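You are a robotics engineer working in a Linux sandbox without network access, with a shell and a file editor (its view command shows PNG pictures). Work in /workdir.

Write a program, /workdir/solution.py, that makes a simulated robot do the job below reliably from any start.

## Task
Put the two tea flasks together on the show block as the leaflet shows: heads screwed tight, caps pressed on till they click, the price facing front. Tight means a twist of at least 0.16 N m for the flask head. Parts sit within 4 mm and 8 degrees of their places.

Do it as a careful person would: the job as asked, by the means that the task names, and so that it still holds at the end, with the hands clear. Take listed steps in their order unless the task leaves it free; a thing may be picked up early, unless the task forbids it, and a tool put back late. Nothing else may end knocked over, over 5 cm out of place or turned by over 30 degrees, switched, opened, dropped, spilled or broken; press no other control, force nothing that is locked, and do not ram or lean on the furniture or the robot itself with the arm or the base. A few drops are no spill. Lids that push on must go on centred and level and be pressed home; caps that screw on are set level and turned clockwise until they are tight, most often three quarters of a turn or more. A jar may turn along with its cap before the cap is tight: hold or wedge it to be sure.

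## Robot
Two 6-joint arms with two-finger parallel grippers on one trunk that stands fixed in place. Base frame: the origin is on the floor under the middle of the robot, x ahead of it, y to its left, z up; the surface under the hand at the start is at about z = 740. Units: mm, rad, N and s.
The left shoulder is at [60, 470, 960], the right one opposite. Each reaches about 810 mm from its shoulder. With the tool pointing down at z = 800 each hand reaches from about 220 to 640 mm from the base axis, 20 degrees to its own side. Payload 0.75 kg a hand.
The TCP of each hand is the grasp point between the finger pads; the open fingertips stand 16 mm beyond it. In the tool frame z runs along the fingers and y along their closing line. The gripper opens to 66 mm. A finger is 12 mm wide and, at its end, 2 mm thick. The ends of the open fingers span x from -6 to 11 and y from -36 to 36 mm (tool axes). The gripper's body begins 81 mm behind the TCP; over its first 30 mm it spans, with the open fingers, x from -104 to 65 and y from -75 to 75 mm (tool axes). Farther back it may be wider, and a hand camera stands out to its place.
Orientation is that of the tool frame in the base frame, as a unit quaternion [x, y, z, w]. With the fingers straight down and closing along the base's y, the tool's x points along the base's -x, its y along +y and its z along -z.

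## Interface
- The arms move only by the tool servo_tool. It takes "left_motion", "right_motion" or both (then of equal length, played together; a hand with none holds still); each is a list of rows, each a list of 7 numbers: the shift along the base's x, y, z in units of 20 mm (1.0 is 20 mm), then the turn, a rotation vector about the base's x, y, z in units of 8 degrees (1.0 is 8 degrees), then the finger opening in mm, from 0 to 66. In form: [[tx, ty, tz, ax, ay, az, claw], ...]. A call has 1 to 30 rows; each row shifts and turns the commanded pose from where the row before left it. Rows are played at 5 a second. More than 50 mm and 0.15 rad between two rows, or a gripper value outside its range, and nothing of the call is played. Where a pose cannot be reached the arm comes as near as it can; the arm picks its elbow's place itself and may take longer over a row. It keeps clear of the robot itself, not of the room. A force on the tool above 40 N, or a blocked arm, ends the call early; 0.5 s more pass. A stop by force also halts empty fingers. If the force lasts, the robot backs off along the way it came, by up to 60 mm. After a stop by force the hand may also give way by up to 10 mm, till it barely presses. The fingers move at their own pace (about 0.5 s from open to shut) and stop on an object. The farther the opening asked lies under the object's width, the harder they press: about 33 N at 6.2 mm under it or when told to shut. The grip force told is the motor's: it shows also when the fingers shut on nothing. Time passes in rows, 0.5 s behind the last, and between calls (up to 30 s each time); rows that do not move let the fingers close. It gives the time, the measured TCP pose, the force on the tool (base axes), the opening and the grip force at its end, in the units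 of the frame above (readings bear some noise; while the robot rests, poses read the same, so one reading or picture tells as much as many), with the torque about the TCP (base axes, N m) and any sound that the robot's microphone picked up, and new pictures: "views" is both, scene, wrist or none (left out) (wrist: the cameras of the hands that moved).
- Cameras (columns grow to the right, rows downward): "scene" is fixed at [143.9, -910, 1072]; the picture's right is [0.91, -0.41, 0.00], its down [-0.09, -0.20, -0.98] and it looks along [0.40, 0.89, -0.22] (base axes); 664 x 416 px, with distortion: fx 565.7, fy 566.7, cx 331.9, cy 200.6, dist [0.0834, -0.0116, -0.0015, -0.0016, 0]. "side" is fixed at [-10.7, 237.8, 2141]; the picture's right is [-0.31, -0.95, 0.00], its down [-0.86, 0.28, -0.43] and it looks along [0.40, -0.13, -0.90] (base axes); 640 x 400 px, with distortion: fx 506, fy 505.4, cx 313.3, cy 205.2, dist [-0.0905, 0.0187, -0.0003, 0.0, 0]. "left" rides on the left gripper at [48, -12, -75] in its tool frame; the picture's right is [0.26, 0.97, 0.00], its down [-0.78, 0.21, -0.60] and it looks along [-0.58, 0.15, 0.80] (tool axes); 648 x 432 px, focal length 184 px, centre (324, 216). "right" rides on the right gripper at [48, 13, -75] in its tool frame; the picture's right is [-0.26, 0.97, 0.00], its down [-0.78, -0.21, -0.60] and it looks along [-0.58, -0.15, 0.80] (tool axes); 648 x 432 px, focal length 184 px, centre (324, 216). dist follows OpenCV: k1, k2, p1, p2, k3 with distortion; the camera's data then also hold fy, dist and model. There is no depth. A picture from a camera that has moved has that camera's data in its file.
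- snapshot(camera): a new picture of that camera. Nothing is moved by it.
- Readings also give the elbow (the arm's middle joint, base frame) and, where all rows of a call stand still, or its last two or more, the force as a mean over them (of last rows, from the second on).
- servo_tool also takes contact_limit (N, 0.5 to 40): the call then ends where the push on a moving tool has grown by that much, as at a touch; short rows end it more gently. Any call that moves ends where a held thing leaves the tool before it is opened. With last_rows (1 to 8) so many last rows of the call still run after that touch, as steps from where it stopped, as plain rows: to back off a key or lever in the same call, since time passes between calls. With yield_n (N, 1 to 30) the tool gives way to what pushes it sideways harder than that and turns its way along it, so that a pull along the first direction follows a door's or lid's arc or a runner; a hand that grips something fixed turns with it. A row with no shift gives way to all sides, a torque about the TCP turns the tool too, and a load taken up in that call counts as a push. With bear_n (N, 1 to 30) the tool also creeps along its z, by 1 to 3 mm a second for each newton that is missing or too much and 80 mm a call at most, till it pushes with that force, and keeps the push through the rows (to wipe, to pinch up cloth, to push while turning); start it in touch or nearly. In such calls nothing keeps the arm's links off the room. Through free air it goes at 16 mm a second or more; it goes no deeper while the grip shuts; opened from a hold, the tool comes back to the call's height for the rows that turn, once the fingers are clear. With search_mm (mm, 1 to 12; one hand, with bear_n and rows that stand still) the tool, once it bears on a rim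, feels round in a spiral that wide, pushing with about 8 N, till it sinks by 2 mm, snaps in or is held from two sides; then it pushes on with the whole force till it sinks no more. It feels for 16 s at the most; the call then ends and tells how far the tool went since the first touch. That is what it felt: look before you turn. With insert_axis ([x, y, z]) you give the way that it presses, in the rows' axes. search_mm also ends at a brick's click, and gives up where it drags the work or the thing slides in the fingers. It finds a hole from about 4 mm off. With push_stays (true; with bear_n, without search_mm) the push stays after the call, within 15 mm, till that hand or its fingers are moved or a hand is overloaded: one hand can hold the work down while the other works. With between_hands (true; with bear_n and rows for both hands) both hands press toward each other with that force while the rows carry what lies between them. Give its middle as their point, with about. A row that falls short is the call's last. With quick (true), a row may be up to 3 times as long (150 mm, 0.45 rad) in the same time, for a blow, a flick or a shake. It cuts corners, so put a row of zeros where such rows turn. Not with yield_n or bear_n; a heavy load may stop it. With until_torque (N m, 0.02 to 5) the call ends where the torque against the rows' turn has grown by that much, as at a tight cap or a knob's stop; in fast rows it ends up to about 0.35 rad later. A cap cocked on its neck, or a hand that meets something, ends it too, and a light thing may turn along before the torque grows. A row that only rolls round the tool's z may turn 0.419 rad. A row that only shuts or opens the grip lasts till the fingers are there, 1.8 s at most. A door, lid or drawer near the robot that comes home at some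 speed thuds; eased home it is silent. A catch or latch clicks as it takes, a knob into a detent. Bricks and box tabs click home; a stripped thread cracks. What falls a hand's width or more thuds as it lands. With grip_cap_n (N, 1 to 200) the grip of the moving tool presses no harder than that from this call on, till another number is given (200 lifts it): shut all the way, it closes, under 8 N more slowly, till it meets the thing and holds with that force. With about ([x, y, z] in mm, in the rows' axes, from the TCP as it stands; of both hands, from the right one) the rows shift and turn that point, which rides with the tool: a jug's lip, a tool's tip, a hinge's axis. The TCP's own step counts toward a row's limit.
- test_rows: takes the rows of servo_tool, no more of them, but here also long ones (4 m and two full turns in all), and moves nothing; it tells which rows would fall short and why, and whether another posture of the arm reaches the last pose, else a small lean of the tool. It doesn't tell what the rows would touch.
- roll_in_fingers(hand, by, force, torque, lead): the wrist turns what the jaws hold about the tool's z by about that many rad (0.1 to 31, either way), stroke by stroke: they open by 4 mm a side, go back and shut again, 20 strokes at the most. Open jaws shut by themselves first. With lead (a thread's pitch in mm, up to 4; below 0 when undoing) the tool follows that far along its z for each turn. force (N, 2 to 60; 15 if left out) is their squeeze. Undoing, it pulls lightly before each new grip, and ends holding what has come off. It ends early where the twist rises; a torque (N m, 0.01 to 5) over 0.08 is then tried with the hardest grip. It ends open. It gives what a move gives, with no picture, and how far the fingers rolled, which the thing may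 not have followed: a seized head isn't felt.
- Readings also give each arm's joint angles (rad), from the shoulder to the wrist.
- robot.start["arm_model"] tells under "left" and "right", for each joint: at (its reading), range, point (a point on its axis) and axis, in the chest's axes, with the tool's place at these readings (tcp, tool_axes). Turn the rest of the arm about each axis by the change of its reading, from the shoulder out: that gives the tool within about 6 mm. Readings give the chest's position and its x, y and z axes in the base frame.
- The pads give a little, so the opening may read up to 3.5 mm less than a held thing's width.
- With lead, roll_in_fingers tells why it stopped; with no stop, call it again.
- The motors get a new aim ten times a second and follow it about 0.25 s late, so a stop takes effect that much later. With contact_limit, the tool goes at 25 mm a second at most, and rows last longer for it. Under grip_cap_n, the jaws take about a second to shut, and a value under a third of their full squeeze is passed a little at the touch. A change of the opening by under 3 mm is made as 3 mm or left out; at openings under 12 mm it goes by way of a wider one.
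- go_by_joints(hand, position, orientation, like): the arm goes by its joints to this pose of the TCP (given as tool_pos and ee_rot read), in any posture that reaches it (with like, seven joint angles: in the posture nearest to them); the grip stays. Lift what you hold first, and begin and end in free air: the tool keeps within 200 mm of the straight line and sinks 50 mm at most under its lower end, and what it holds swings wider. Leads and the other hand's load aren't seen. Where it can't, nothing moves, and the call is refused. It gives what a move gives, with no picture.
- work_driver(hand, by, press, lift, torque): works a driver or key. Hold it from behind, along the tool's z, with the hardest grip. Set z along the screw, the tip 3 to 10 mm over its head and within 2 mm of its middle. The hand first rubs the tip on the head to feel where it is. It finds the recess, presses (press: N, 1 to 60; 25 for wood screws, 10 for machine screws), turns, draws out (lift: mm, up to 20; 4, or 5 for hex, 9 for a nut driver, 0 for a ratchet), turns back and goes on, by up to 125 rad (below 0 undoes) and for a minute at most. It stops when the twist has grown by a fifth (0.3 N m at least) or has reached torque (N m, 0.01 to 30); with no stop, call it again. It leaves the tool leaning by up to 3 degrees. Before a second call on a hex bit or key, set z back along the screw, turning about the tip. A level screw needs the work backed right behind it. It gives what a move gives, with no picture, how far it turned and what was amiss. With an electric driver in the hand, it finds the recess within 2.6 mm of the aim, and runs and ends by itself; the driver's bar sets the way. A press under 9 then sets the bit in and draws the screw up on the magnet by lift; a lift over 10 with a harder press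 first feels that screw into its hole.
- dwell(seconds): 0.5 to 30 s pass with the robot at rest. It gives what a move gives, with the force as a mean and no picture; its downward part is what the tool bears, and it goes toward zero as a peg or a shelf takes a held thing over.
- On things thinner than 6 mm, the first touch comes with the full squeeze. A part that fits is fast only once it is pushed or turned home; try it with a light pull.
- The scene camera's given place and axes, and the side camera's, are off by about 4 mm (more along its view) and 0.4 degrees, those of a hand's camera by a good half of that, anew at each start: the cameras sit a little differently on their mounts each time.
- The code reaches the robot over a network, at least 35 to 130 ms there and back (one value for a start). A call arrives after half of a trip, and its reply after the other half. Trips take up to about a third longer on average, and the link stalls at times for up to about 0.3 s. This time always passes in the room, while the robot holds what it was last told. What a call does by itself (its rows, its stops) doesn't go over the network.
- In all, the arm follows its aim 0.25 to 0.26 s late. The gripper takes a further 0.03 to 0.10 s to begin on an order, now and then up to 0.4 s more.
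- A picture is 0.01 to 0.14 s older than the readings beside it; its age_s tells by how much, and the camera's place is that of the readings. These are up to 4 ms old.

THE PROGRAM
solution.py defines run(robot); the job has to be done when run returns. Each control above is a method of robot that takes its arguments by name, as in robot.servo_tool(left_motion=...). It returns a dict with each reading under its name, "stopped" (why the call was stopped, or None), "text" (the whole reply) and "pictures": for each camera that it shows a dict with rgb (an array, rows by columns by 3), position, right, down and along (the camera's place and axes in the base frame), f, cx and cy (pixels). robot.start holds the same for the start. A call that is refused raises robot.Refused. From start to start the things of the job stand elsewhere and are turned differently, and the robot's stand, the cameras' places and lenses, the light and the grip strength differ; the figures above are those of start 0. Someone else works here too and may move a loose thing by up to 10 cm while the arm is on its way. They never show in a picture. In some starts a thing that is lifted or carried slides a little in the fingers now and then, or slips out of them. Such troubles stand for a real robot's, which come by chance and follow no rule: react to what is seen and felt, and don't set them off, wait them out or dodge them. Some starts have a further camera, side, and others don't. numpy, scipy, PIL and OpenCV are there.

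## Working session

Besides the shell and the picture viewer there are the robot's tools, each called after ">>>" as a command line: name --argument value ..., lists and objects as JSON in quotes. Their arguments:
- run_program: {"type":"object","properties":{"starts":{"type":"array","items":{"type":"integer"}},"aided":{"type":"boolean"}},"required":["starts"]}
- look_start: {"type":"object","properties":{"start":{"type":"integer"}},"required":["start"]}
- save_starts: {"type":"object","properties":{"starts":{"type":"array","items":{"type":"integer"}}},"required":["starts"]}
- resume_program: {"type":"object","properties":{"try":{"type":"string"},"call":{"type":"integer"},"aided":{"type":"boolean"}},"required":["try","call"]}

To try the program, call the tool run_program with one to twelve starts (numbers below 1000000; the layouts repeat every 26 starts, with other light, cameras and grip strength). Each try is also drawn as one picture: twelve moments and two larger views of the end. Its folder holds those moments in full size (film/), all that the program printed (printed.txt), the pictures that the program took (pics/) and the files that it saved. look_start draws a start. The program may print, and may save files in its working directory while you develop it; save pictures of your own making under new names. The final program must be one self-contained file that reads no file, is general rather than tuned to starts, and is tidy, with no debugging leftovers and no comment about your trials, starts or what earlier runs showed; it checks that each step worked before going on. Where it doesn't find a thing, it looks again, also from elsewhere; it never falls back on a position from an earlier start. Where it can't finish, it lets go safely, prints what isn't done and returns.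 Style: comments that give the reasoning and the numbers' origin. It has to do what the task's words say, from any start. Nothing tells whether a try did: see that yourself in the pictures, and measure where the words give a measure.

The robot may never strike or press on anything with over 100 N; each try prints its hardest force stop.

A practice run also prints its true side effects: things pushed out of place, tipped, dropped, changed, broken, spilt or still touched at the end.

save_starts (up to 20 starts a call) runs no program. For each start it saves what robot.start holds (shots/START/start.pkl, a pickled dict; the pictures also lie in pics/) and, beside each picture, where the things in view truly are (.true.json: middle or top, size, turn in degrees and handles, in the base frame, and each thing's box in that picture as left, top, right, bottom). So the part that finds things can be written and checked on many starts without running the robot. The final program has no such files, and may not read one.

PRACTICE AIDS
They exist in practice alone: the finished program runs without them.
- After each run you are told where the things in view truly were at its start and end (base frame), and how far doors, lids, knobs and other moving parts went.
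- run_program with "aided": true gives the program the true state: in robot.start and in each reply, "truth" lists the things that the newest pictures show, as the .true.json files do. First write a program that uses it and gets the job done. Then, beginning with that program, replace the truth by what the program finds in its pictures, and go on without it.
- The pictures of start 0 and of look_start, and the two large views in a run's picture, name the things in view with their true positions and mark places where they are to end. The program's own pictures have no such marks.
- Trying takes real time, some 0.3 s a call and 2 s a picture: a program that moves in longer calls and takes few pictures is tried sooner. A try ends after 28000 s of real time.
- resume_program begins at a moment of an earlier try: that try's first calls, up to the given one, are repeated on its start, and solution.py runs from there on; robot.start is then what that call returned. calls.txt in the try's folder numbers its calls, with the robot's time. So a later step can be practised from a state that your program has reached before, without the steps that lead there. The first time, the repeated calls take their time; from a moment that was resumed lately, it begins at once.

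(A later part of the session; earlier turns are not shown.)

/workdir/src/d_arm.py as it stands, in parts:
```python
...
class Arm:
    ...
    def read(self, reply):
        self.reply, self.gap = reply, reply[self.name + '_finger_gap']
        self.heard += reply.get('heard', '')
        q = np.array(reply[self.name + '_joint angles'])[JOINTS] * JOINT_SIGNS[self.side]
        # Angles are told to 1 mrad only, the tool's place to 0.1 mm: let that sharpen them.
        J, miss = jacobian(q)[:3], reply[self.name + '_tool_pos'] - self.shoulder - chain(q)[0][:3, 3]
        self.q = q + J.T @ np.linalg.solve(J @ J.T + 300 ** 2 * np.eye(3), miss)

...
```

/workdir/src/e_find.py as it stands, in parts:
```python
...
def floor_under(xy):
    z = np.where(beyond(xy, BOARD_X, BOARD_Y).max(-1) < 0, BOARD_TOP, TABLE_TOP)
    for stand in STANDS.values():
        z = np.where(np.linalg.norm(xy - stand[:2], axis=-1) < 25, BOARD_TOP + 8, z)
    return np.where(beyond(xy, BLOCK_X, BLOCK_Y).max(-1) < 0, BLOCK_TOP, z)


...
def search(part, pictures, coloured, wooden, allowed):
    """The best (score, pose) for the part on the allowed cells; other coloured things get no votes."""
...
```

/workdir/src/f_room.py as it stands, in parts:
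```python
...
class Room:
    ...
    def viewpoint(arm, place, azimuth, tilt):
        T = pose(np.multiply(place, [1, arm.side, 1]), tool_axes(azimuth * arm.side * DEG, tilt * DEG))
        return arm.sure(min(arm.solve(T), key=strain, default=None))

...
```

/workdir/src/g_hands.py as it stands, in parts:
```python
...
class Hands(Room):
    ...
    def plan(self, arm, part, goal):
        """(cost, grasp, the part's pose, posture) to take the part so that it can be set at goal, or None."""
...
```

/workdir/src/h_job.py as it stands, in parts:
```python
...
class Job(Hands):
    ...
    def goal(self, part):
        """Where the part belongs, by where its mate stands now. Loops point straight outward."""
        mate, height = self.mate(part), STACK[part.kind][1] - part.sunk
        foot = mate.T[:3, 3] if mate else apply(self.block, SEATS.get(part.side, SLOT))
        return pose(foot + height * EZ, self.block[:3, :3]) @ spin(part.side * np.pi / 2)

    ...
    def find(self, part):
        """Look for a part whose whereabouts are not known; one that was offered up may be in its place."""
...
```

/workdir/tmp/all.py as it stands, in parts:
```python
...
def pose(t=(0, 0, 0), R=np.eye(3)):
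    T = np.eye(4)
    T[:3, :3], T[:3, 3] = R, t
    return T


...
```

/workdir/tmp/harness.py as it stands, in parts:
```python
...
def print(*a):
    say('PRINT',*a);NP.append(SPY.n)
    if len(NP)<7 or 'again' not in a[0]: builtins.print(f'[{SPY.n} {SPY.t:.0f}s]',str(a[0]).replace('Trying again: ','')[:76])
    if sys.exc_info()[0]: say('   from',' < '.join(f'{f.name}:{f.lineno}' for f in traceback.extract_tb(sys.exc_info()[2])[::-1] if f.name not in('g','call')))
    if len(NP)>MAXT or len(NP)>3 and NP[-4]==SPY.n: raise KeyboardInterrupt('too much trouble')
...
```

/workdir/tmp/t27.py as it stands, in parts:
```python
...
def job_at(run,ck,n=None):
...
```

```bash
cd /workdir; awk -F'[][ ]' '$2>=128 && $2<=232' runs/037_start142/dev.txt | grep -v "plan\|settle" | cut -c1-190
```

```text
[129 237s]  rest left carry ring True 0.67/2 e-t [-1.3 -0.2 -0.8] tilt 0/0 yaw -1/0 z756
[131 239s]  rest left carry ring True 0.69/2 e-t [-1.6 -0.4 -1. ] tilt 0/0 yaw -1/0 z756
[137 246s]  rest left carry ring True 0.60/5 e-t [-1.9 -0.6 -1. ] tilt 1/0 yaw -1/0 z756
[143 253s]  held  0.83/1 gap 52.8 pad [0.  0.  2.8] e-t [-1.7 -0.4 -1.1] tilt 1/0 yaw -1/0 z787
[143 253s] == left carry ring  ['left'] pics 48
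[146 264s]  held  0.85/1 gap 52.8 pad [-0.3 -0.3  2.6] e-t [-1.7 -1.5 -0.7] tilt 0/0 yaw 91/91 z916
[146 264s]  rest left flask True 0.59/1 e-t [-0.4 -1.   0. ] tilt 0/0 z764
[148 266s]  held  0.84/1 gap 52.8 pad [-0.3 -0.3  2.7] e-t [-1.7 -0.8 -0.5] tilt 0/0 yaw 90/91 z902
[148 266s]  rest left flask True 0.71/1 e-t [-1.  -0.5  0. ] tilt 0/0 z764
[150 268s]  held  0.82/1 gap 52.8 pad [-0.2 -0.3  1.9] e-t [-1.2 -0.6 -0.6] tilt 2/2 yaw 91/91 z891
[153 274s]  held  0.46/150 gap 51.6 pad [-1.4 -0.5 -3.9] e-t [-1.8 -0.4  2.2] tilt 3/10 yaw 91/89 z881
[156 282s]  held  0.54/150 gap 51.6 pad [-1.2 -0.8 -4.1] e-t [-1.6 -0.6  1.4] tilt 3/10 yaw 91/89 z876
[158 287s]  held  0.60/10 gap 51.6 pad [-0.8 -1.1 -3.4] e-t [-1.7 -0.4  1.4] tilt 5/9 yaw 91/90 z873
[161 292s]  held  0.78/1 gap 51.6 pad [-0.7 -1.7 -2.1] e-t [-2.5 -1.  -0.5] tilt 8/9 yaw 91/90 z872
[164 297s]  held  0.81/1 gap 51.6 pad [-0.6 -1.8 -2.1] e-t [-1.7 -0.5 -0.7] tilt 8/8 yaw 90/90 z872
[166 300s]  held  0.69/1 gap 51.6 pad [-0.7 -1.9 -1.8] e-t [-2.4 -0.3 -1.3] tilt 8/9 yaw 91/90 z904
[166 300s]  rest left flask True 0.49/12 e-t [ -1.7  -0.4 -32. ] tilt 0/1 z795
[168 302s]  held  0.68/1 gap 51.6 pad [-0.9 -1.8 -1.6] e-t [-1.8 -0.6 -0.3] tilt 0/1 yaw 91/90 z900
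[168 302s]  rest left flask False 0.34/12 e-t [ -7.7  -5.4 -22. ] tilt 0/7 z782
[170 306s]  block 0.78 [0.7 1.  0. ] 0.1874480807816339 [(array([  1.5,   1. , 760. ]), -90.0)]
[170 306s]  inspect right [-145.3 -133.4  135. ] 0.76
[170 306s]  rest left flask True 0.42/12 e-t [ -9.   -3.3 -23. ] tilt 0/7 z783
[175 314s]  held  0.70/1 gap 51.6 pad [-0.8 -1.9 -1.9] e-t [-1.8  0.2 -0.5] tilt 1/1 yaw 90/90 z901
[175 314s]  rest left flask True 0.36/12 e-t [ -4.9  -2.9 -23. ] tilt 0/7 z783
[178 317s]  held  0.69/1 gap 51.6 pad [-0.8 -2.  -1.9] e-t [-1.8  0.5 -1. ] tilt 1/1 yaw 90/90 z902
[178 317s]  rest left flask True 0.35/12 e-t [ -5.8  -5.9 -24. ] tilt 0/8 z783
[180 320s]  held  0.73/1 gap 51.6 pad [-0.7 -1.9 -2.3] e-t [-1.6  0.3 -0.5] tilt 1/1 yaw 90/90 z900
[183 326s]  held  0.69/1 gap 51.6 pad [-0.7 -1.8 -2.7] e-t [-1.2 -0.1 -0.2] tilt 1/2 yaw 90/90 z899
[186 332s]  held  0.66/10 gap 51.6 pad [-0.6 -1.8 -3. ] e-t [-0.2  0.2 -0.2] tilt 1/2 yaw 90/91 z899
[188 333s]  held  0.66/1 gap 51.6 pad [-0.7 -1.8 -3. ] e-t [-0.3  0.6 -0.3] tilt 2/4 yaw 90/91 z909
[188 333s]  rest left flask False 0.31/12 e-t [ -4.8  -8.9 -34. ] tilt 0/8 z794
[190 338s]  block 0.76 [0.8 1.4 0. ] 0.18187243036432438 [(array([  1.5,   1. , 760. ]), -90.0)]
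[190 338s]  inspect right [-146.4 -134.9  135.1] 0.77
[190 338s]  rest left flask True 0.37/12 e-t [ -6.9  -7.4 -37. ] tilt 0/8 z797
[194 345s]  held  0.67/1 gap 51.6 pad [-0.7 -1.8 -2.7] e-t [-0.9  1.1 -0.2] tilt 1/2 yaw 91/91 z899
[194 345s]  rest left flask False 0.33/12 e-t [ -6.9  -4.4 -22. ] tilt 0/7 z783
[196 350s]  block 0.75 [0.9 1.8 0. ] 0.18461704426821504 [(array([  1.5,   1. , 760. ]), -90.0)]
[196 350s]  inspect right [-144.2 -135.7  136.2] 0.77
[196 350s]  rest left flask True 0.42/12 e-t [ -8.2  -8.1 -22. ] tilt 0/7 z783
[200 358s]  held  0.73/1 gap 51.6 pad [-0.9 -2.  -2.2] e-t [ 0.2  0.7 -1.2] tilt 2/2 yaw 91/91 z899
[200 358s]  rest left flask False 0.34/12 e-t [ -5.2  -4.1 -22. ] tilt 0/7 z782
[202 362s]  block 0.75 [0.9 2.2 0. ] 0.30001784120693287 [(array([  1.5,   1. , 760. ]), -90.0)]
[202 362s]  inspect right [-143.8 -133.7  134.7] 0.77
[202 362s]  rest left flask True 0.45/12 e-t [ -2.4  -1.2 -22. ] tilt 0/7 z782
[206 371s]  held  0.74/1 gap 51.6 pad [-1.  -2.1 -2.4] e-t [ 0.5  1.5 -1.3] tilt 0/0 yaw 90/91 z900
[206 371s]  rest left flask False 0.30/12 e-t [ -6.4  -2.2 -22. ] tilt 0/7 z782
[208 375s]  block 0.75 [0.9 2.2 0. ] 0.3008016652505654 [(array([  1.5,   1. , 760. ]), -90.0)]
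[208 375s]  inspect right [-146.1 -135.2  134.8] 0.76
[208 375s]  rest left flask True 0.42/12 e-t [ -2.7  -2.  -22. ] tilt 0/7 z782
[216 388s]  held  0.76/1 gap 51.3 pad [-1.2 -2.3 -2.8] e-t [ 0.3  1.4 -1.3] tilt 2/2 yaw 91/92 z898
[219 393s]  held  0.77/1 gap 51.3 pad [-1.5 -2.5 -3.7] e-t [ 0.1  1.6 -0.9] tilt 4/4 yaw 91/92 z897
[222 399s]  held  0.75/1 gap 51.3 pad [-1.3 -2.2 -4.2] e-t [ 0.1  1.5 -0.4] tilt 4/4 yaw 91/92 z896
[223 401s] PRINT Trying again: the left carry ring does not go in.
[223 401s]    from insert:149 < advance:357 < work:410
[225 403s] == left carry ring  ['left'] pics 75
[227 405s]  held  0.76/1 gap 51.3 pad [-1.4 -2.3 -4.1] e-t [ 0.2  1.1 -0.9] tilt 1/2 yaw 90/91 z915
[227 405s]  rest left flask False 0.33/12 e-t [ -1.7  -1.  -39. ] tilt 0/3 z801
[229 409s]  block 0.76 [1.  2.4 0. ] 0.2566914427717044 [(array([  1.5,   1. , 760. ]), -90.0)]
[229 409s]  inspect right [-147.2 -133.   135.5] 0.75
[229 409s]  rest left flask True 0.39/12 e-t [ -2.2  -2.5 -36. ] tilt 0/3 z799
```

```bash
cd /workdir; awk -F'[][ ]' '$2>=196 && $2<=219' runs/037_start152/dev.txt | awk '/plan/{c++; if(c>2) next} {print}' | cut -c1-230
```

```text
[197 347s]  plan left left strainer to [-65.  280.  764.2] cost 0.7 tilt 129 world tilt 45 az 2 [-2.2 11.   9.3  5.1  3.6 -6.7]
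[197 347s]  plan left left strainer to [ 14.3  59.7 851.6] cost 1.6 tilt 69 world tilt 17 az 0 [-2.5 10.3  8.6 -0.6 14.9 -2.4]
[199 358s]  rest left strainer True 0.71/1 e-t [-0.8  1.3 -0.8] tilt 86/85 z728
[201 360s]  rest left strainer True 0.71/1 e-t [-0.6  1.5 -0.7] tilt 86/85 z728
[203 363s]  rest left strainer True 0.64/1 e-t [-1.4  1.1 -0.3] tilt 88/85 z728
[205 366s]   settle 1 [-0.6  0.6  0.4] [0.5 0.2 0.1]
[208 371s]  held  0.71/5 gap 32.0 pad [-1.6  0.6 10.5] e-t [-4.6 -0.3  0.4] tilt 91/85 z779
[209 374s]    ! servo_tool stopped in row 5 (left hand): the held thing left the tool; the commanded pose is now the measured one []
[209 374s] PRINT Trying again: the left arm stopped: stopped in row 5 (left hand): the held thing left the tool; the commanded pose is now the measured one.
[209 374s]    from servo:273 < play:262 < travel:228 < hover:227 < set_down:233 < fetch:79 < advance:363 < work:410
[213 383s] == left strainer  [] pics 73
[215 384s]  spot left strainer True 0.56/148 e-t [-4.9  1.9 -0. ] tilt 85/84 z728
[215 384s] == left strainer  [] pics 74
[217 403s]  block 0.00 [0. 0. 0.] 0.0 [(array([  0.5,   1. , 760. ]), -90.0)]
[217 403s]  inspect left [-200.4   27.3  129.2] 0.84
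[217 403s]  rest left strainer True 0.62/12 e-t [ 0.1 -2.  -0.2] tilt 86/84 z728
[217 403s] PRINT Trying again: the left strainer cannot be taken where it lies.
[217 403s]    from fetch:77 < advance:363 < work:410
```

```bash
cd /workdir; awk -F'[][ ]' '$2>=360 && $2<=437' runs/037_start142/dev.txt | awk '/plan/{c++; if(c>3) next} {print}' | grep -v "settle\|block" | cut -c1-190; python3 - <<'E'
import re,glob,numpy as np,collections
S=collections.defaultdict(list)
for f in sorted(glob.glob('runs/03[01267]_*/dev.txt')):
    if '037_start142' in f: continue
    cur=None;insp=None
    for l in open(f):
        m=re.match(r'\[(\d+) \d+s\] == (.*?) (placed)? ?\[(.*)\] pics',l)
        if m: cur=m[2].strip();placed=bool(m[3])
        m=re.match(r'\[(\d+) .* inspect',l)
        if m: insp=m[1]
        m=re.match(r'\[(\d+) \d+s\]  rest (.*?) (True|False) ([\d.]+)/(\d+) ',l)
        if m and int(m[5])>0 and (m[2]!=cur or placed): S[m[2],insp==m[1]].append((float(m[4]),f[5:17],m[1]))
for k in sorted(S):
    s=np.array([x[0] for x in S[k]]);print(k,len(s),np.percentile(s,[0,1,5,50]).round(2),(s<.5).sum(),[x for x in sorted(S[k])[:3] if x[0]<.45])
E
```

```text
[360 608s]  held  0.77/1 gap 51.3 pad [-1.7 -3.8 -6.5] e-t [ 0.2  1.5 -3. ] tilt 0/3 yaw 90/87 z899
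[360 608s]  rest left flask True 0.36/12 e-t [ -7.7  -1.5 -23. ] tilt 0/10 z782
[362 610s]  held  0.76/1 gap 51.3 pad [-1.8 -4.  -5.8] e-t [ 0.   1.6 -3.1] tilt 1/3 yaw 89/87 z885
[364 612s]  held  0.76/1 gap 51.3 pad [-1.5 -3.9 -5.7] e-t [ 0.9  2.  -3.3] tilt 1/3 yaw 89/87 z875
[367 617s]  seated left carry ring False 0.14/12 (array([ 2.3, -3.9,  1.4]), np.float64(0.9)) bo(1,2 z760 y-134 t0)
[369 620s]  inspect left [-123.4   97.3  109.4] 0.74
[369 620s]  rest left flask False 0.00/12 e-t [ 27.3 161.5   0. ] tilt 0/0 z764
[371 625s]  inspect right [-145.1 -136.   135.6] 0.75
[371 625s]  rest left flask False 0.00/12 e-t [ 27.3 161.5   0. ] tilt 0/0 z764
[373 630s] PRINT Trying again: the left flask is not in its place.
[373 630s]    from check_placed:48 < insert:158 < advance:357 < work:410
[377 638s] == left flask  [] pics 123
[379 639s]  seated left flask False 0.04/12 (array([-3.6,  1.8,  0. ]), np.float64(0.3)) bo(1,2 z760 y-134 t0)
[379 639s]  spot left flask True 0.63/41 e-t [-3.4 11.2 -2.3] tilt 90/90 z743
[379 639s] == left flask  [] pics 124
[379 639s]  plan left left flask to [-305.  160.  766.] cost 0.4 tilt 108 world tilt 18 az 26 [ -4.9  10.1   9.    3.5  10.5 -10.8]
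[379 639s]  plan left left flask to [ 44.8 103.5 764. ] cost 1.5 tilt 54 world tilt 36 az 0 [-7.5  9.7 11.1 -3.5 15.4 -6.6]
[381 646s]  rest left flask True 0.42/12 e-t [ 0.8  4.4 -1.9] tilt 90/90 z743
[383 649s]  rest left flask True 0.67/3 e-t [ 7.   5.7 -4.7] tilt 92/90 z743
[386 655s]  rest left flask True 0.67/1 e-t [ 7.7  6.8 -2.6] tilt 91/90 z743
[390 660s]  held  0.66/2 gap 50.7 pad [-0.3 -0.1 71.8] e-t [ 7.3  6.1 -1.9] tilt 91/90 z771
[392 666s]  held  0.70/1 gap 50.7 pad [-0.4  0.1 72.1] e-t [ 8.9  3.7 -1.8] tilt 90/89 z763
[395 674s] == left flask  [] pics 129
[395 674s]  plan left left flask to [ 44.8 103.5 764. ] cost 1.5 tilt 54 world tilt 36 az 0 [-7.6  9.7 11.2 -3.5 15.3 -6.7]
[397 680s]  rest left flask True 0.64/7 e-t [ 0.2  3.7 -1.7] tilt 88/89 z735
[399 682s]  rest left flask True 0.72/1 e-t [ 0.2  3.5 -2.4] tilt 88/89 z735
[401 685s]  rest left flask True 0.70/1 e-t [ 0.6  3.4 -2. ] tilt 89/89 z735
[406 692s]  held  0.78/1 gap 50.7 pad [ 0.1  0.2 68.4] e-t [ 0.6  3.9 -1.8] tilt 90/90 z767
[406 692s] == left flask  ['left'] pics 133
[409 703s]  held  0.75/1 gap 50.7 pad [ 0.3  0.5 68.4] e-t [ 0.3  3.3 -0.9] tilt 0/0 z811
[409 703s]  rest left boot True 0.75/0 e-t [28.1 41.4 -0.1] tilt 0/0 z760
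[411 705s]  held  0.76/1 gap 50.7 pad [ 0.3  0.4 68.4] e-t [ 0.7  3.1 -0.6] tilt 0/0 z790
[411 705s]  rest left boot False 0.17/12 e-t [28.1 41.4 -0.1] tilt 0/0 z760
[413 710s]  inspect right [-154.6 -147.6  209.8] 0.77
[413 710s]  rest left boot False 0.16/12 e-t [28.1 41.4 -0.1] tilt 0/0 z760
[415 715s] PRINT Trying again: the left boot is not in its place.
[415 715s]    from check_placed:48 < line_up:89 < onto_mate:123 < insert:148 < advance:357 < work:410
[417 718s] == left boot  ['left'] pics 136
[419 724s]  held  0.76/1 gap 50.7 pad [ 0.1  0.2 68.3] e-t [ 2.8  4.3 -1.4] tilt 0/0 z769
[422 733s] == left boot  [] pics 137
[424 738s]  seated left boot False 0.00/12 False bo(1,2 z760 y-134 t0)
[424 738s]  spot left boot False 0.00/0 
[426 741s]  seated left boot False 0.00/12 False bo(1,2 z760 y-134 t0)
[426 741s]  spot left boot False 0.00/0 
[428 746s]  seated left boot True 0.75/1 (array([-0.3,  1.6, -1.4]), np.float64(1.2)) bo(1,2 z760 y-134 t0)
[428 746s] == left flask  [] pics 140
[430 779s]  inspect left [-62.1  88.5 154. ] 0.78
[430 779s]  rest left flask True 0.70/1 e-t [ 0.7  3.5 -1.4] tilt 0/0 z740
[430 779s] PRINT Trying again: the left flask cannot be taken where it lies.
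[430 779s]    from fetch:77 < advance:363 < work:410
[434 786s] == left flask  [] pics 141
[436 820s]  inspect left [-64.5  88.2 153.6] 0.78
[436 820s]  rest left flask True 0.71/1 e-t [ 1.2  3.  -2.1] tilt 0/0 z740
[436 820s] PRINT Trying again: the left flask cannot be taken where it lies.
[436 820s]    from fetch:77 < advance:363 < work:410
('left boot', False) 146 [0.34 0.5  0.53 0.68] 1 [(0.34, '031_start84/', '89')]
('left boot', True) 1 [0.34 0.34 0.34 0.34] 1 [(0.34, '031_start84/', '91')]
('left cap', False) 54 [0.62 0.63 0.68 0.75] 0 []
('left cap', True) 53 [0.6  0.61 0.65 0.76] 0 []
('left flask', False) 494 [0.26 0.43 0.47 0.68] 46 [(0.26, '037_start145', '342'), (0.29, '037_start145', '333'), (0.34, '036_start140', '245')]
('left flask', True) 31 [0.61 0.61 0.62 0.68] 0 []
('left head', False) 1406 [0.33 0.55 0.6  0.7 ] 1 [(0.33, '030_start79/', '304')]
('left head', True) 318 [0.29 0.6  0.65 0.74] 1 [(0.29, '030_start79/', '306')]
('price sign', True) 1 [0.61 0.61 0.61 0.61] 0 []
('right boot', False) 158 [0.64 0.65 0.66 0.75] 0 []
('right cap', False) 53 [0.62 0.63 0.65 0.68] 0 []
('right cap', True) 53 [0.65 0.65 0.67 0.72] 0 []
('right flask', False) 466 [0.04 0.27 0.39 0.65] 57 [(0.04, '030_start100', '273'), (0.08, '032_start124', '262'), (0.13, '037_start147', '241')]
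('right flask', True) 22 [0.56 0.57 0.6  0.64] 0 []
('right head', False) 1270 [0.5  0.53 0.57 0.66] 0 []
('right head', True) 236 [0.54 0.6  0.63 0.69] 0 []
```

View /workdir/runs/037_start142/film.png

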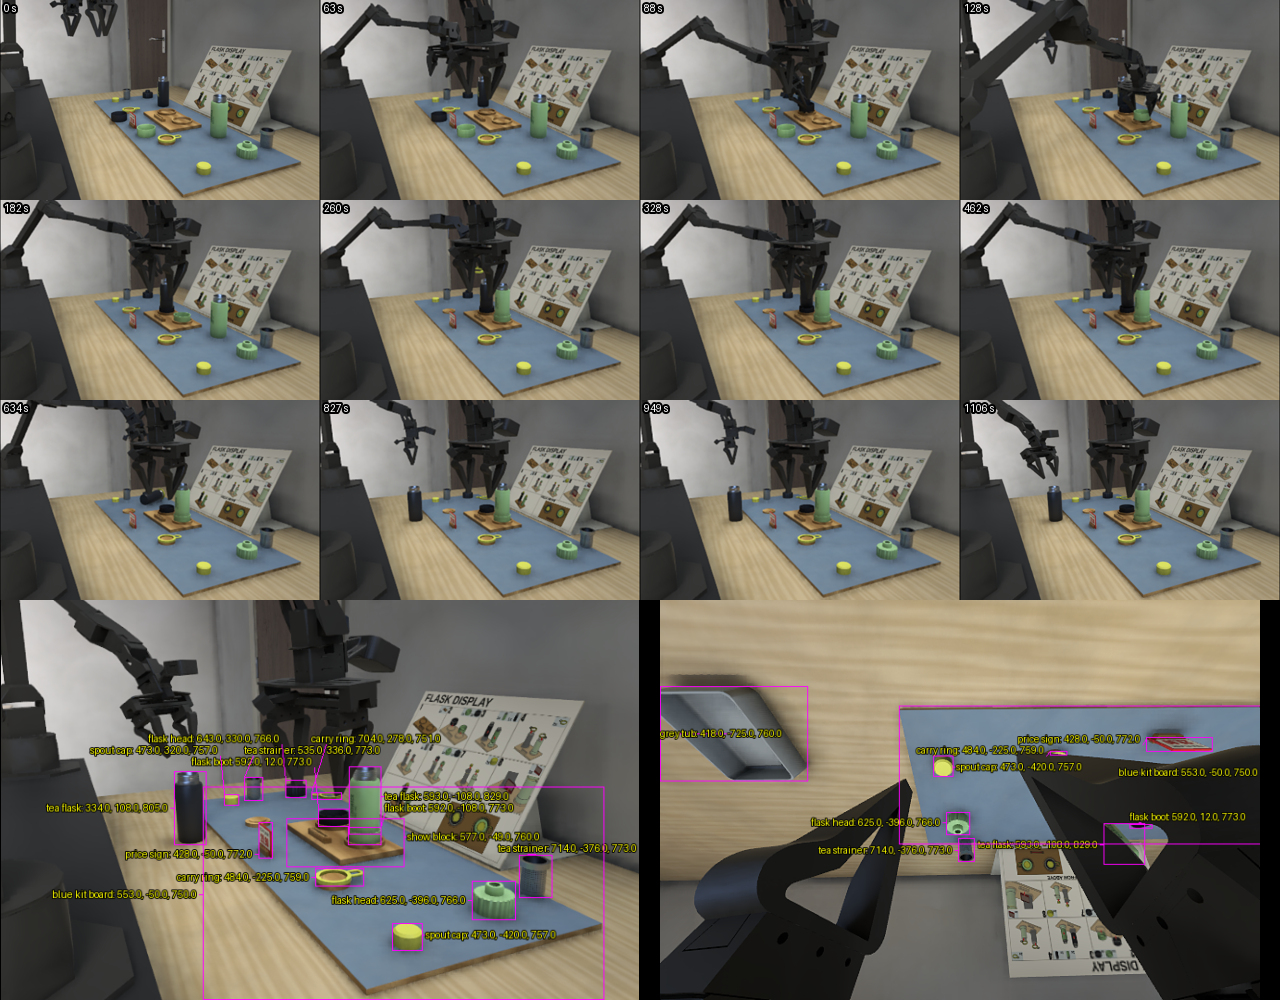

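```bash
cd /workdir; cat > tmp/t72.py <<'E'
exec(open('/workdir/tmp/t27.py').read())
job=job_at('037_start142',428,428);arm=job.arms[1]
for p in job.parts.values(): print(p.name,None if p.T is None else p.T[:3,3],p.placed,p.offered)
fl=job.parts[FLASK,1];ri=job.parts[RING,1]
for a in job.arms.values(): a.q=job.viewpoint(a,*VIEWS[0])
print(job.plan(arm,fl,job.goal(fl)) is not None);ri.T=None
print(job.plan(arm,fl,job.goal(fl)) is not None)
fl.T=job.goal(fl);fl.placed=True
for xy in ((128,328),(-100,100),(-60,300),(-230,200)):
  for a in (0,60,136,200):
    ri.T=pose(np.r_[xy,floor_under(np.array(xy))],rot(a*DEG*EZ));t=time.time();p=job.plan(arm,ri,job.goal(ri));print(xy,a,p and round(p[0],1),round(time.time()-t,1))
E
python3 tmp/t72.py; grep -h -B3 "held thing left.*\[\]" runs/0[23]*/dev.txt | grep -o "== [a-z ]*" | sort | uniq -c
```

```text
left boot [ 15.55  64.64 760.  ] True True
right boot [ 14.68 -59.6  760.  ] True True
left flask [-240.  160.  740.] False True
right flask [ 15.55 -58.77 764.  ] True True
left carry ring [ 44.75 103.46 876.  ] False True
right carry ring [-102.84 -175.75  756.74] False False
left strainer [-40.72 385.54 748.2 ] False False
right strainer [ 139.17 -326.26  747.46] False False
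left head [ 67.71 380.44 747.95] False False
right head [  49.95 -346.23  748.14] False False
left cap [-102.33  369.58  748.8 ] False False
right cap [-101.87 -370.49  748.66] False False
price sign [-147.51   -0.11  747.5 ] False False
False
True
(128, 328) 0 None 2.2
(128, 328) 60 None 0.6
(128, 328) 136 None 1.8
(128, 328) 200 None 1.5
(-100, 100) 0 None 2.4
(-100, 100) 60 None 2.3
(-100, 100) 136 None 3.1
(-100, 100) 200 None 2.6
(-60, 300) 0 None 3.3
(-60, 300) 60 None 4.2
(-60, 300) 136 None 3.2
(-60, 300) 200 None 3.9
(-230, 200) 0 None 4.3
(-230, 200) 60 None 5.1
(-230, 200) 136 None 3.5
(-230, 200) 200 None 5.0
      2 == left boot  
      1 == right boot  
      2 == right flask  
```

```bash
cd /workdir; python3 - <<'E'
import re,glob,pickle,numpy as np
n=0
for f in sorted(glob.glob('runs/0[23]*/dev.txt')):
    L=open(f).read().split('\n');cur=None;last='';pick=0
    n+=1
    for i,l in enumerate(L):
        m=re.match(r'\[(\d+) \d+s\] == (.*?) (placed)? ?\[(.*)\] pics',l)
        if m: cur=m[2].strip()
        if ' held ' in l and 'pad' in l: last=l
        if '!' in l and 'held thing left' in l:
            nxt=next((x for x in L[i:] if re.search(r'(spot|seated) '+cur+' True',x)),'')
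            print(f[5:17],l.split(']')[0],cur,re.search(r'row \d+',l)[0],'| before',last.split('e-t')[-1][-22:],'| after',nxt[nxt.find(']')+2:][:100])
print(n)
E
```

```text
027_start26/ [73 124s right boot row 18 | before .5 -1.1] tilt 0/0 z767 | after  spot right boot True 0.60/37 e-t [ 1.   0.7 -0.2] tilt 0/0 z748
027_start41/ [519 1077s right strainer row 3 | before .2 -0.6] tilt 0/0 z855 | after  spot right strainer True 0.35/148 e-t [-85.5  20.2 -27.7] tilt 83/54 z757
030_start79/ [336 585s left head row 6 | before 8 -0.1] tilt 5/10 z885 | after  spot left head True 0.78/25 e-t [ 1.5  1.4 -0.5] tilt 90/90 z730
030_start84/ [31 68s left boot row 8 | before .5 -1.6] tilt 1/0 z775 | after  spot left boot True 0.78/1 e-t [ 0.2 -0.3 -0.2] tilt 0/0 z748
030_start89/ [248 416s right strainer row 9 | before .4 -1.4] tilt 0/1 z854 | after  spot right strainer True 0.62/64 e-t [-7.3  3.4 -0.7] tilt 86/84 z738
036_start132 [109 200s right flask row 7 | before .7 -0.7] tilt 1/1 z775 | after  spot right flask True 0.68/1 e-t [ 1.6  0.4 -0.1] tilt 0/0 z748
036_start132 [134 247s right flask row 8 | before .7 -0.5] tilt 1/1 z760 | after  spot right flask True 0.68/2 e-t [ 0.3  0.2 -0.2] tilt 0/0 z748
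036_start138 [35 72s left boot row 6 | before   0.8] tilt 16/16 z766 | after  spot left boot True 0.69/2 e-t [-0.1 -0.7  0.8] tilt 12/13 z738
037_start150 [245 431s left strainer row 12 | before t 1/0 yaw -92/-91 z875 | after  spot left strainer True 0.65/14 e-t [-0.1 -0.  -0.3] tilt 0/0 z748
037_start152 [209 374s left strainer row 5 | before   0.4] tilt 91/85 z779 | after  spot left strainer True 0.56/148 e-t [-4.9  1.9 -0. ] tilt 85/84 z728
037_start155 [33 68s left boot row 6 | before  | after  spot left boot True 0.68/2 e-t [ 0.5 -0.5 -0.5] tilt 0/0 z748
108
```

```bash
cd /workdir; for s in 144 145; do echo "--- $s"; grep "==" runs/037_start$s/dev.txt | awk -F'[][ ]' '{if(n && $2-n>32) print prev, "->", $2-n; n=$2; prev=$0}'; done; awk -F'[][ ]' '$2>=322 && $2<=420' runs/037_start150/dev.txt | grep -v "plan\|settle\|block" | cut -c1-150
```

```text
--- 144
[95 170s] == left flask  ['left'] pics 31 -> 42
[366 643s] == left head placed [] pics 118 -> 137
[551 955s] == right head placed [] pics 159 -> 138
--- 145
[180 311s] == left carry ring placed [] pics 58 -> 36
[447 922s] == left head placed [] pics 135 -> 203
[678 1336s] == right head placed [] pics 179 -> 156
[322 576s]  held  0.80/1 gap 39.3 pad [ 2.6 -0.3 46.7] e-t [-0.4 -1.3 -0.5] tilt 1/2 z870
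[325 582s]  held  0.79/1 gap 39.0 pad [ 2.5 -0.3 46.7] e-t [ 0.6 -1.  -1.5] tilt 2/2 z868
[328 588s]  held  0.79/1 gap 39.0 pad [ 2.6 -0.4 46.7] e-t [ 0.4 -1.9 -0.7] tilt 0/1 z864
[330 591s]  held  0.81/1 gap 39.0 pad [ 2.2 -0.3 46.8] e-t [ 0.4 -1.7 -1.3] tilt 0/1 z907
[330 591s]  rest right flask True 0.64/1 e-t [ 0.2 -0.7  0. ] tilt 0/0 z764
[332 592s]  held  0.82/1 gap 39.0 pad [ 2.2 -0.3 46.8] e-t [ 1.  -1.1 -0.7] tilt 1/1 z906
[332 592s]  rest right flask True 0.60/1 e-t [ 0.3 -0.6  0. ] tilt 0/0 z764
[337 602s]  held  0.82/1 gap 39.0 pad [ 2.2 -0.3 46.8] e-t [ 0.6 -1.6 -1.4] tilt 0/0 z900
[337 602s]  rest right flask True 0.59/1 e-t [ 0.5 -0.6  0. ] tilt 0/0 z764
[342 607s]  held  0.82/1 gap 39.0 pad [ 2.2 -0.3 46.8] e-t [ 0.3 -1.6 -1. ] tilt 0/0 z897
[342 607s]  rest right flask True 0.59/1 e-t [ 0.4 -0.6  0. ] tilt 0/0 z764
[348 618s]  held  0.81/1 gap 39.0 pad [ 2.8 -0.4 46.6] e-t [ 0.1 -2.  -0.8] tilt 0/0 z889
[350 623s]  held  0.71/5 gap 38.4 pad [ 3.4 -0.3 43. ] e-t [ 0.5 -1.2 -0.6] tilt 5/5 z867
[353 629s]  held  0.74/5 gap 38.4 pad [ 3.3 -0.5 39.7] e-t [ 0.8 -1.7 -1. ] tilt 6/6 z867
[356 636s]  held  0.59/10 gap 37.5 pad [ 4.5  0.4 37.9] e-t [ 0.2 -3.4 -1.1] tilt 6/4 z864
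[358 639s]  held  0.74/1 gap 37.5 pad [ 3.3 -0.8 37.5] e-t [ 0.7 -1.6 -1. ] tilt 5/4 z915
[358 639s]  rest right flask True 0.62/1 e-t [ 0.5 -1.2  0. ] tilt 0/0 z764
[360 641s]  held  0.79/1 gap 37.5 pad [ 3.3 -0.9 37.4] e-t [ 1.2 -1.3 -1.2] tilt 0/0 z898
[360 641s]  rest right flask True 0.54/1 e-t [ 1.2 -1.4  0. ] tilt 0/0 z764
[365 652s]  held  0.78/1 gap 37.5 pad [ 3.4 -0.9 37.4] e-t [ 1.1 -1.1 -1.9] tilt 0/0 z900
[365 652s]  rest right flask True 0.53/1 e-t [ 1.3 -1.2  0. ] tilt 0/0 z764
[367 654s]  held  0.77/1 gap 37.5 pad [ 3.8 -1.  37.4] e-t [-0.  -1.3 -1. ] tilt 1/0 z885
[369 658s]  held  0.75/1 gap 37.5 pad [ 3.8 -0.9 37.4] e-t [ 0.1 -1.9 -1.7] tilt 0/0 z867
[372 664s]  held  0.75/1 gap 37.5 pad [ 3.9 -0.9 37.4] e-t [ 0.4 -1.1 -1.5] tilt 1/0 z868
[375 670s]  held  0.75/1 gap 37.5 pad [ 4.  -1.  37.3] e-t [ 0.  -1.  -0.6] tilt 1/1 z867
[376 672s] PRINT Trying again: the right strainer does not go in.
[376 672s]    from insert:149 < advance:357 < work:410
[377 673s] == right strainer  ['right'] pics 118
[380 682s]  held  0.74/1 gap 36.3 pad [ 4.6 -0.7 37. ] e-t [ 1.3 -1.9 -0.3] tilt 5/5 z769
[383 689s] == right strainer  [] pics 119
[385 691s]  rest right strainer True 0.72/1 e-t [ 1.4 -2.  -0.7] tilt 0/0 z740
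[387 693s]  rest right strainer True 0.74/1 e-t [ 1.  -1.9 -0.4] tilt 0/0 z740
[391 697s]  rest right strainer True 0.76/1 e-t [ 1.1 -2.3 -0.4] tilt 0/0 z740
[395 705s]  held raised 0.34/150 gap 39.0 pad [ 2.2  0.1 49.7] e-t [ 1.7 -2.1 -1.4] tilt 0/0 z793
[395 705s] PRINT Trying again: the right strainer sits oddly in the fingers.
[395 705s]    from check_held:151 < pick:196 < fetch:58 < advance:363 < work:410
[396 709s] == right strainer  ['right'] pics 123
[398 715s]  held  0.78/1 gap 39.0 pad [ 1.8 -0.2 49.5] e-t [ 0.4 -1.3 -1.7] tilt 1/0 z917
[398 715s]  rest right flask True 0.46/12 e-t [-0.2 -1.2  0. ] tilt 0/0 z764
[400 717s]  held  0.80/1 gap 39.0 pad [ 1.8 -0.2 49.5] e-t [ 0.7 -0.9 -1.8] tilt 0/1 z902
[400 717s]  rest right flask True 0.45/12 e-t [ 0.5 -0.4  0. ] tilt 0/0 z764
[402 720s]  held  0.78/1 gap 39.0 pad [ 2.  -0.2 49.5] e-t [ 0.6 -1.4 -1.8] tilt 0/1 z887
[404 724s]  held  0.74/1 gap 39.0 pad [ 2.1 -0.2 49.5] e-t [ 0.4 -1.5 -1.2] tilt 0/0 z855
[407 727s]  seated right strainer True 0.74/1 (array([-0.5, -0.6, -0.9]), np.float64(0.1)) bo(1,1 z760 y119 t0) fl(1,1 z764 y-77 t0) st(-0,1 z852 y21 
[407 727s] == left head  [] pics 128
[412 743s]  rest left head True 0.73/1 e-t [ 1.4 -0.4 -0.5] tilt 0/0 z748
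[414 746s]  rest left head True 0.72/1 e-t [ 1.5 -0.4 -0.6] tilt 0/0 z748
[417 751s]  rest left head True 0.69/1 e-t [ 1.2 -1.7  0.1] tilt 0/0 z748
```

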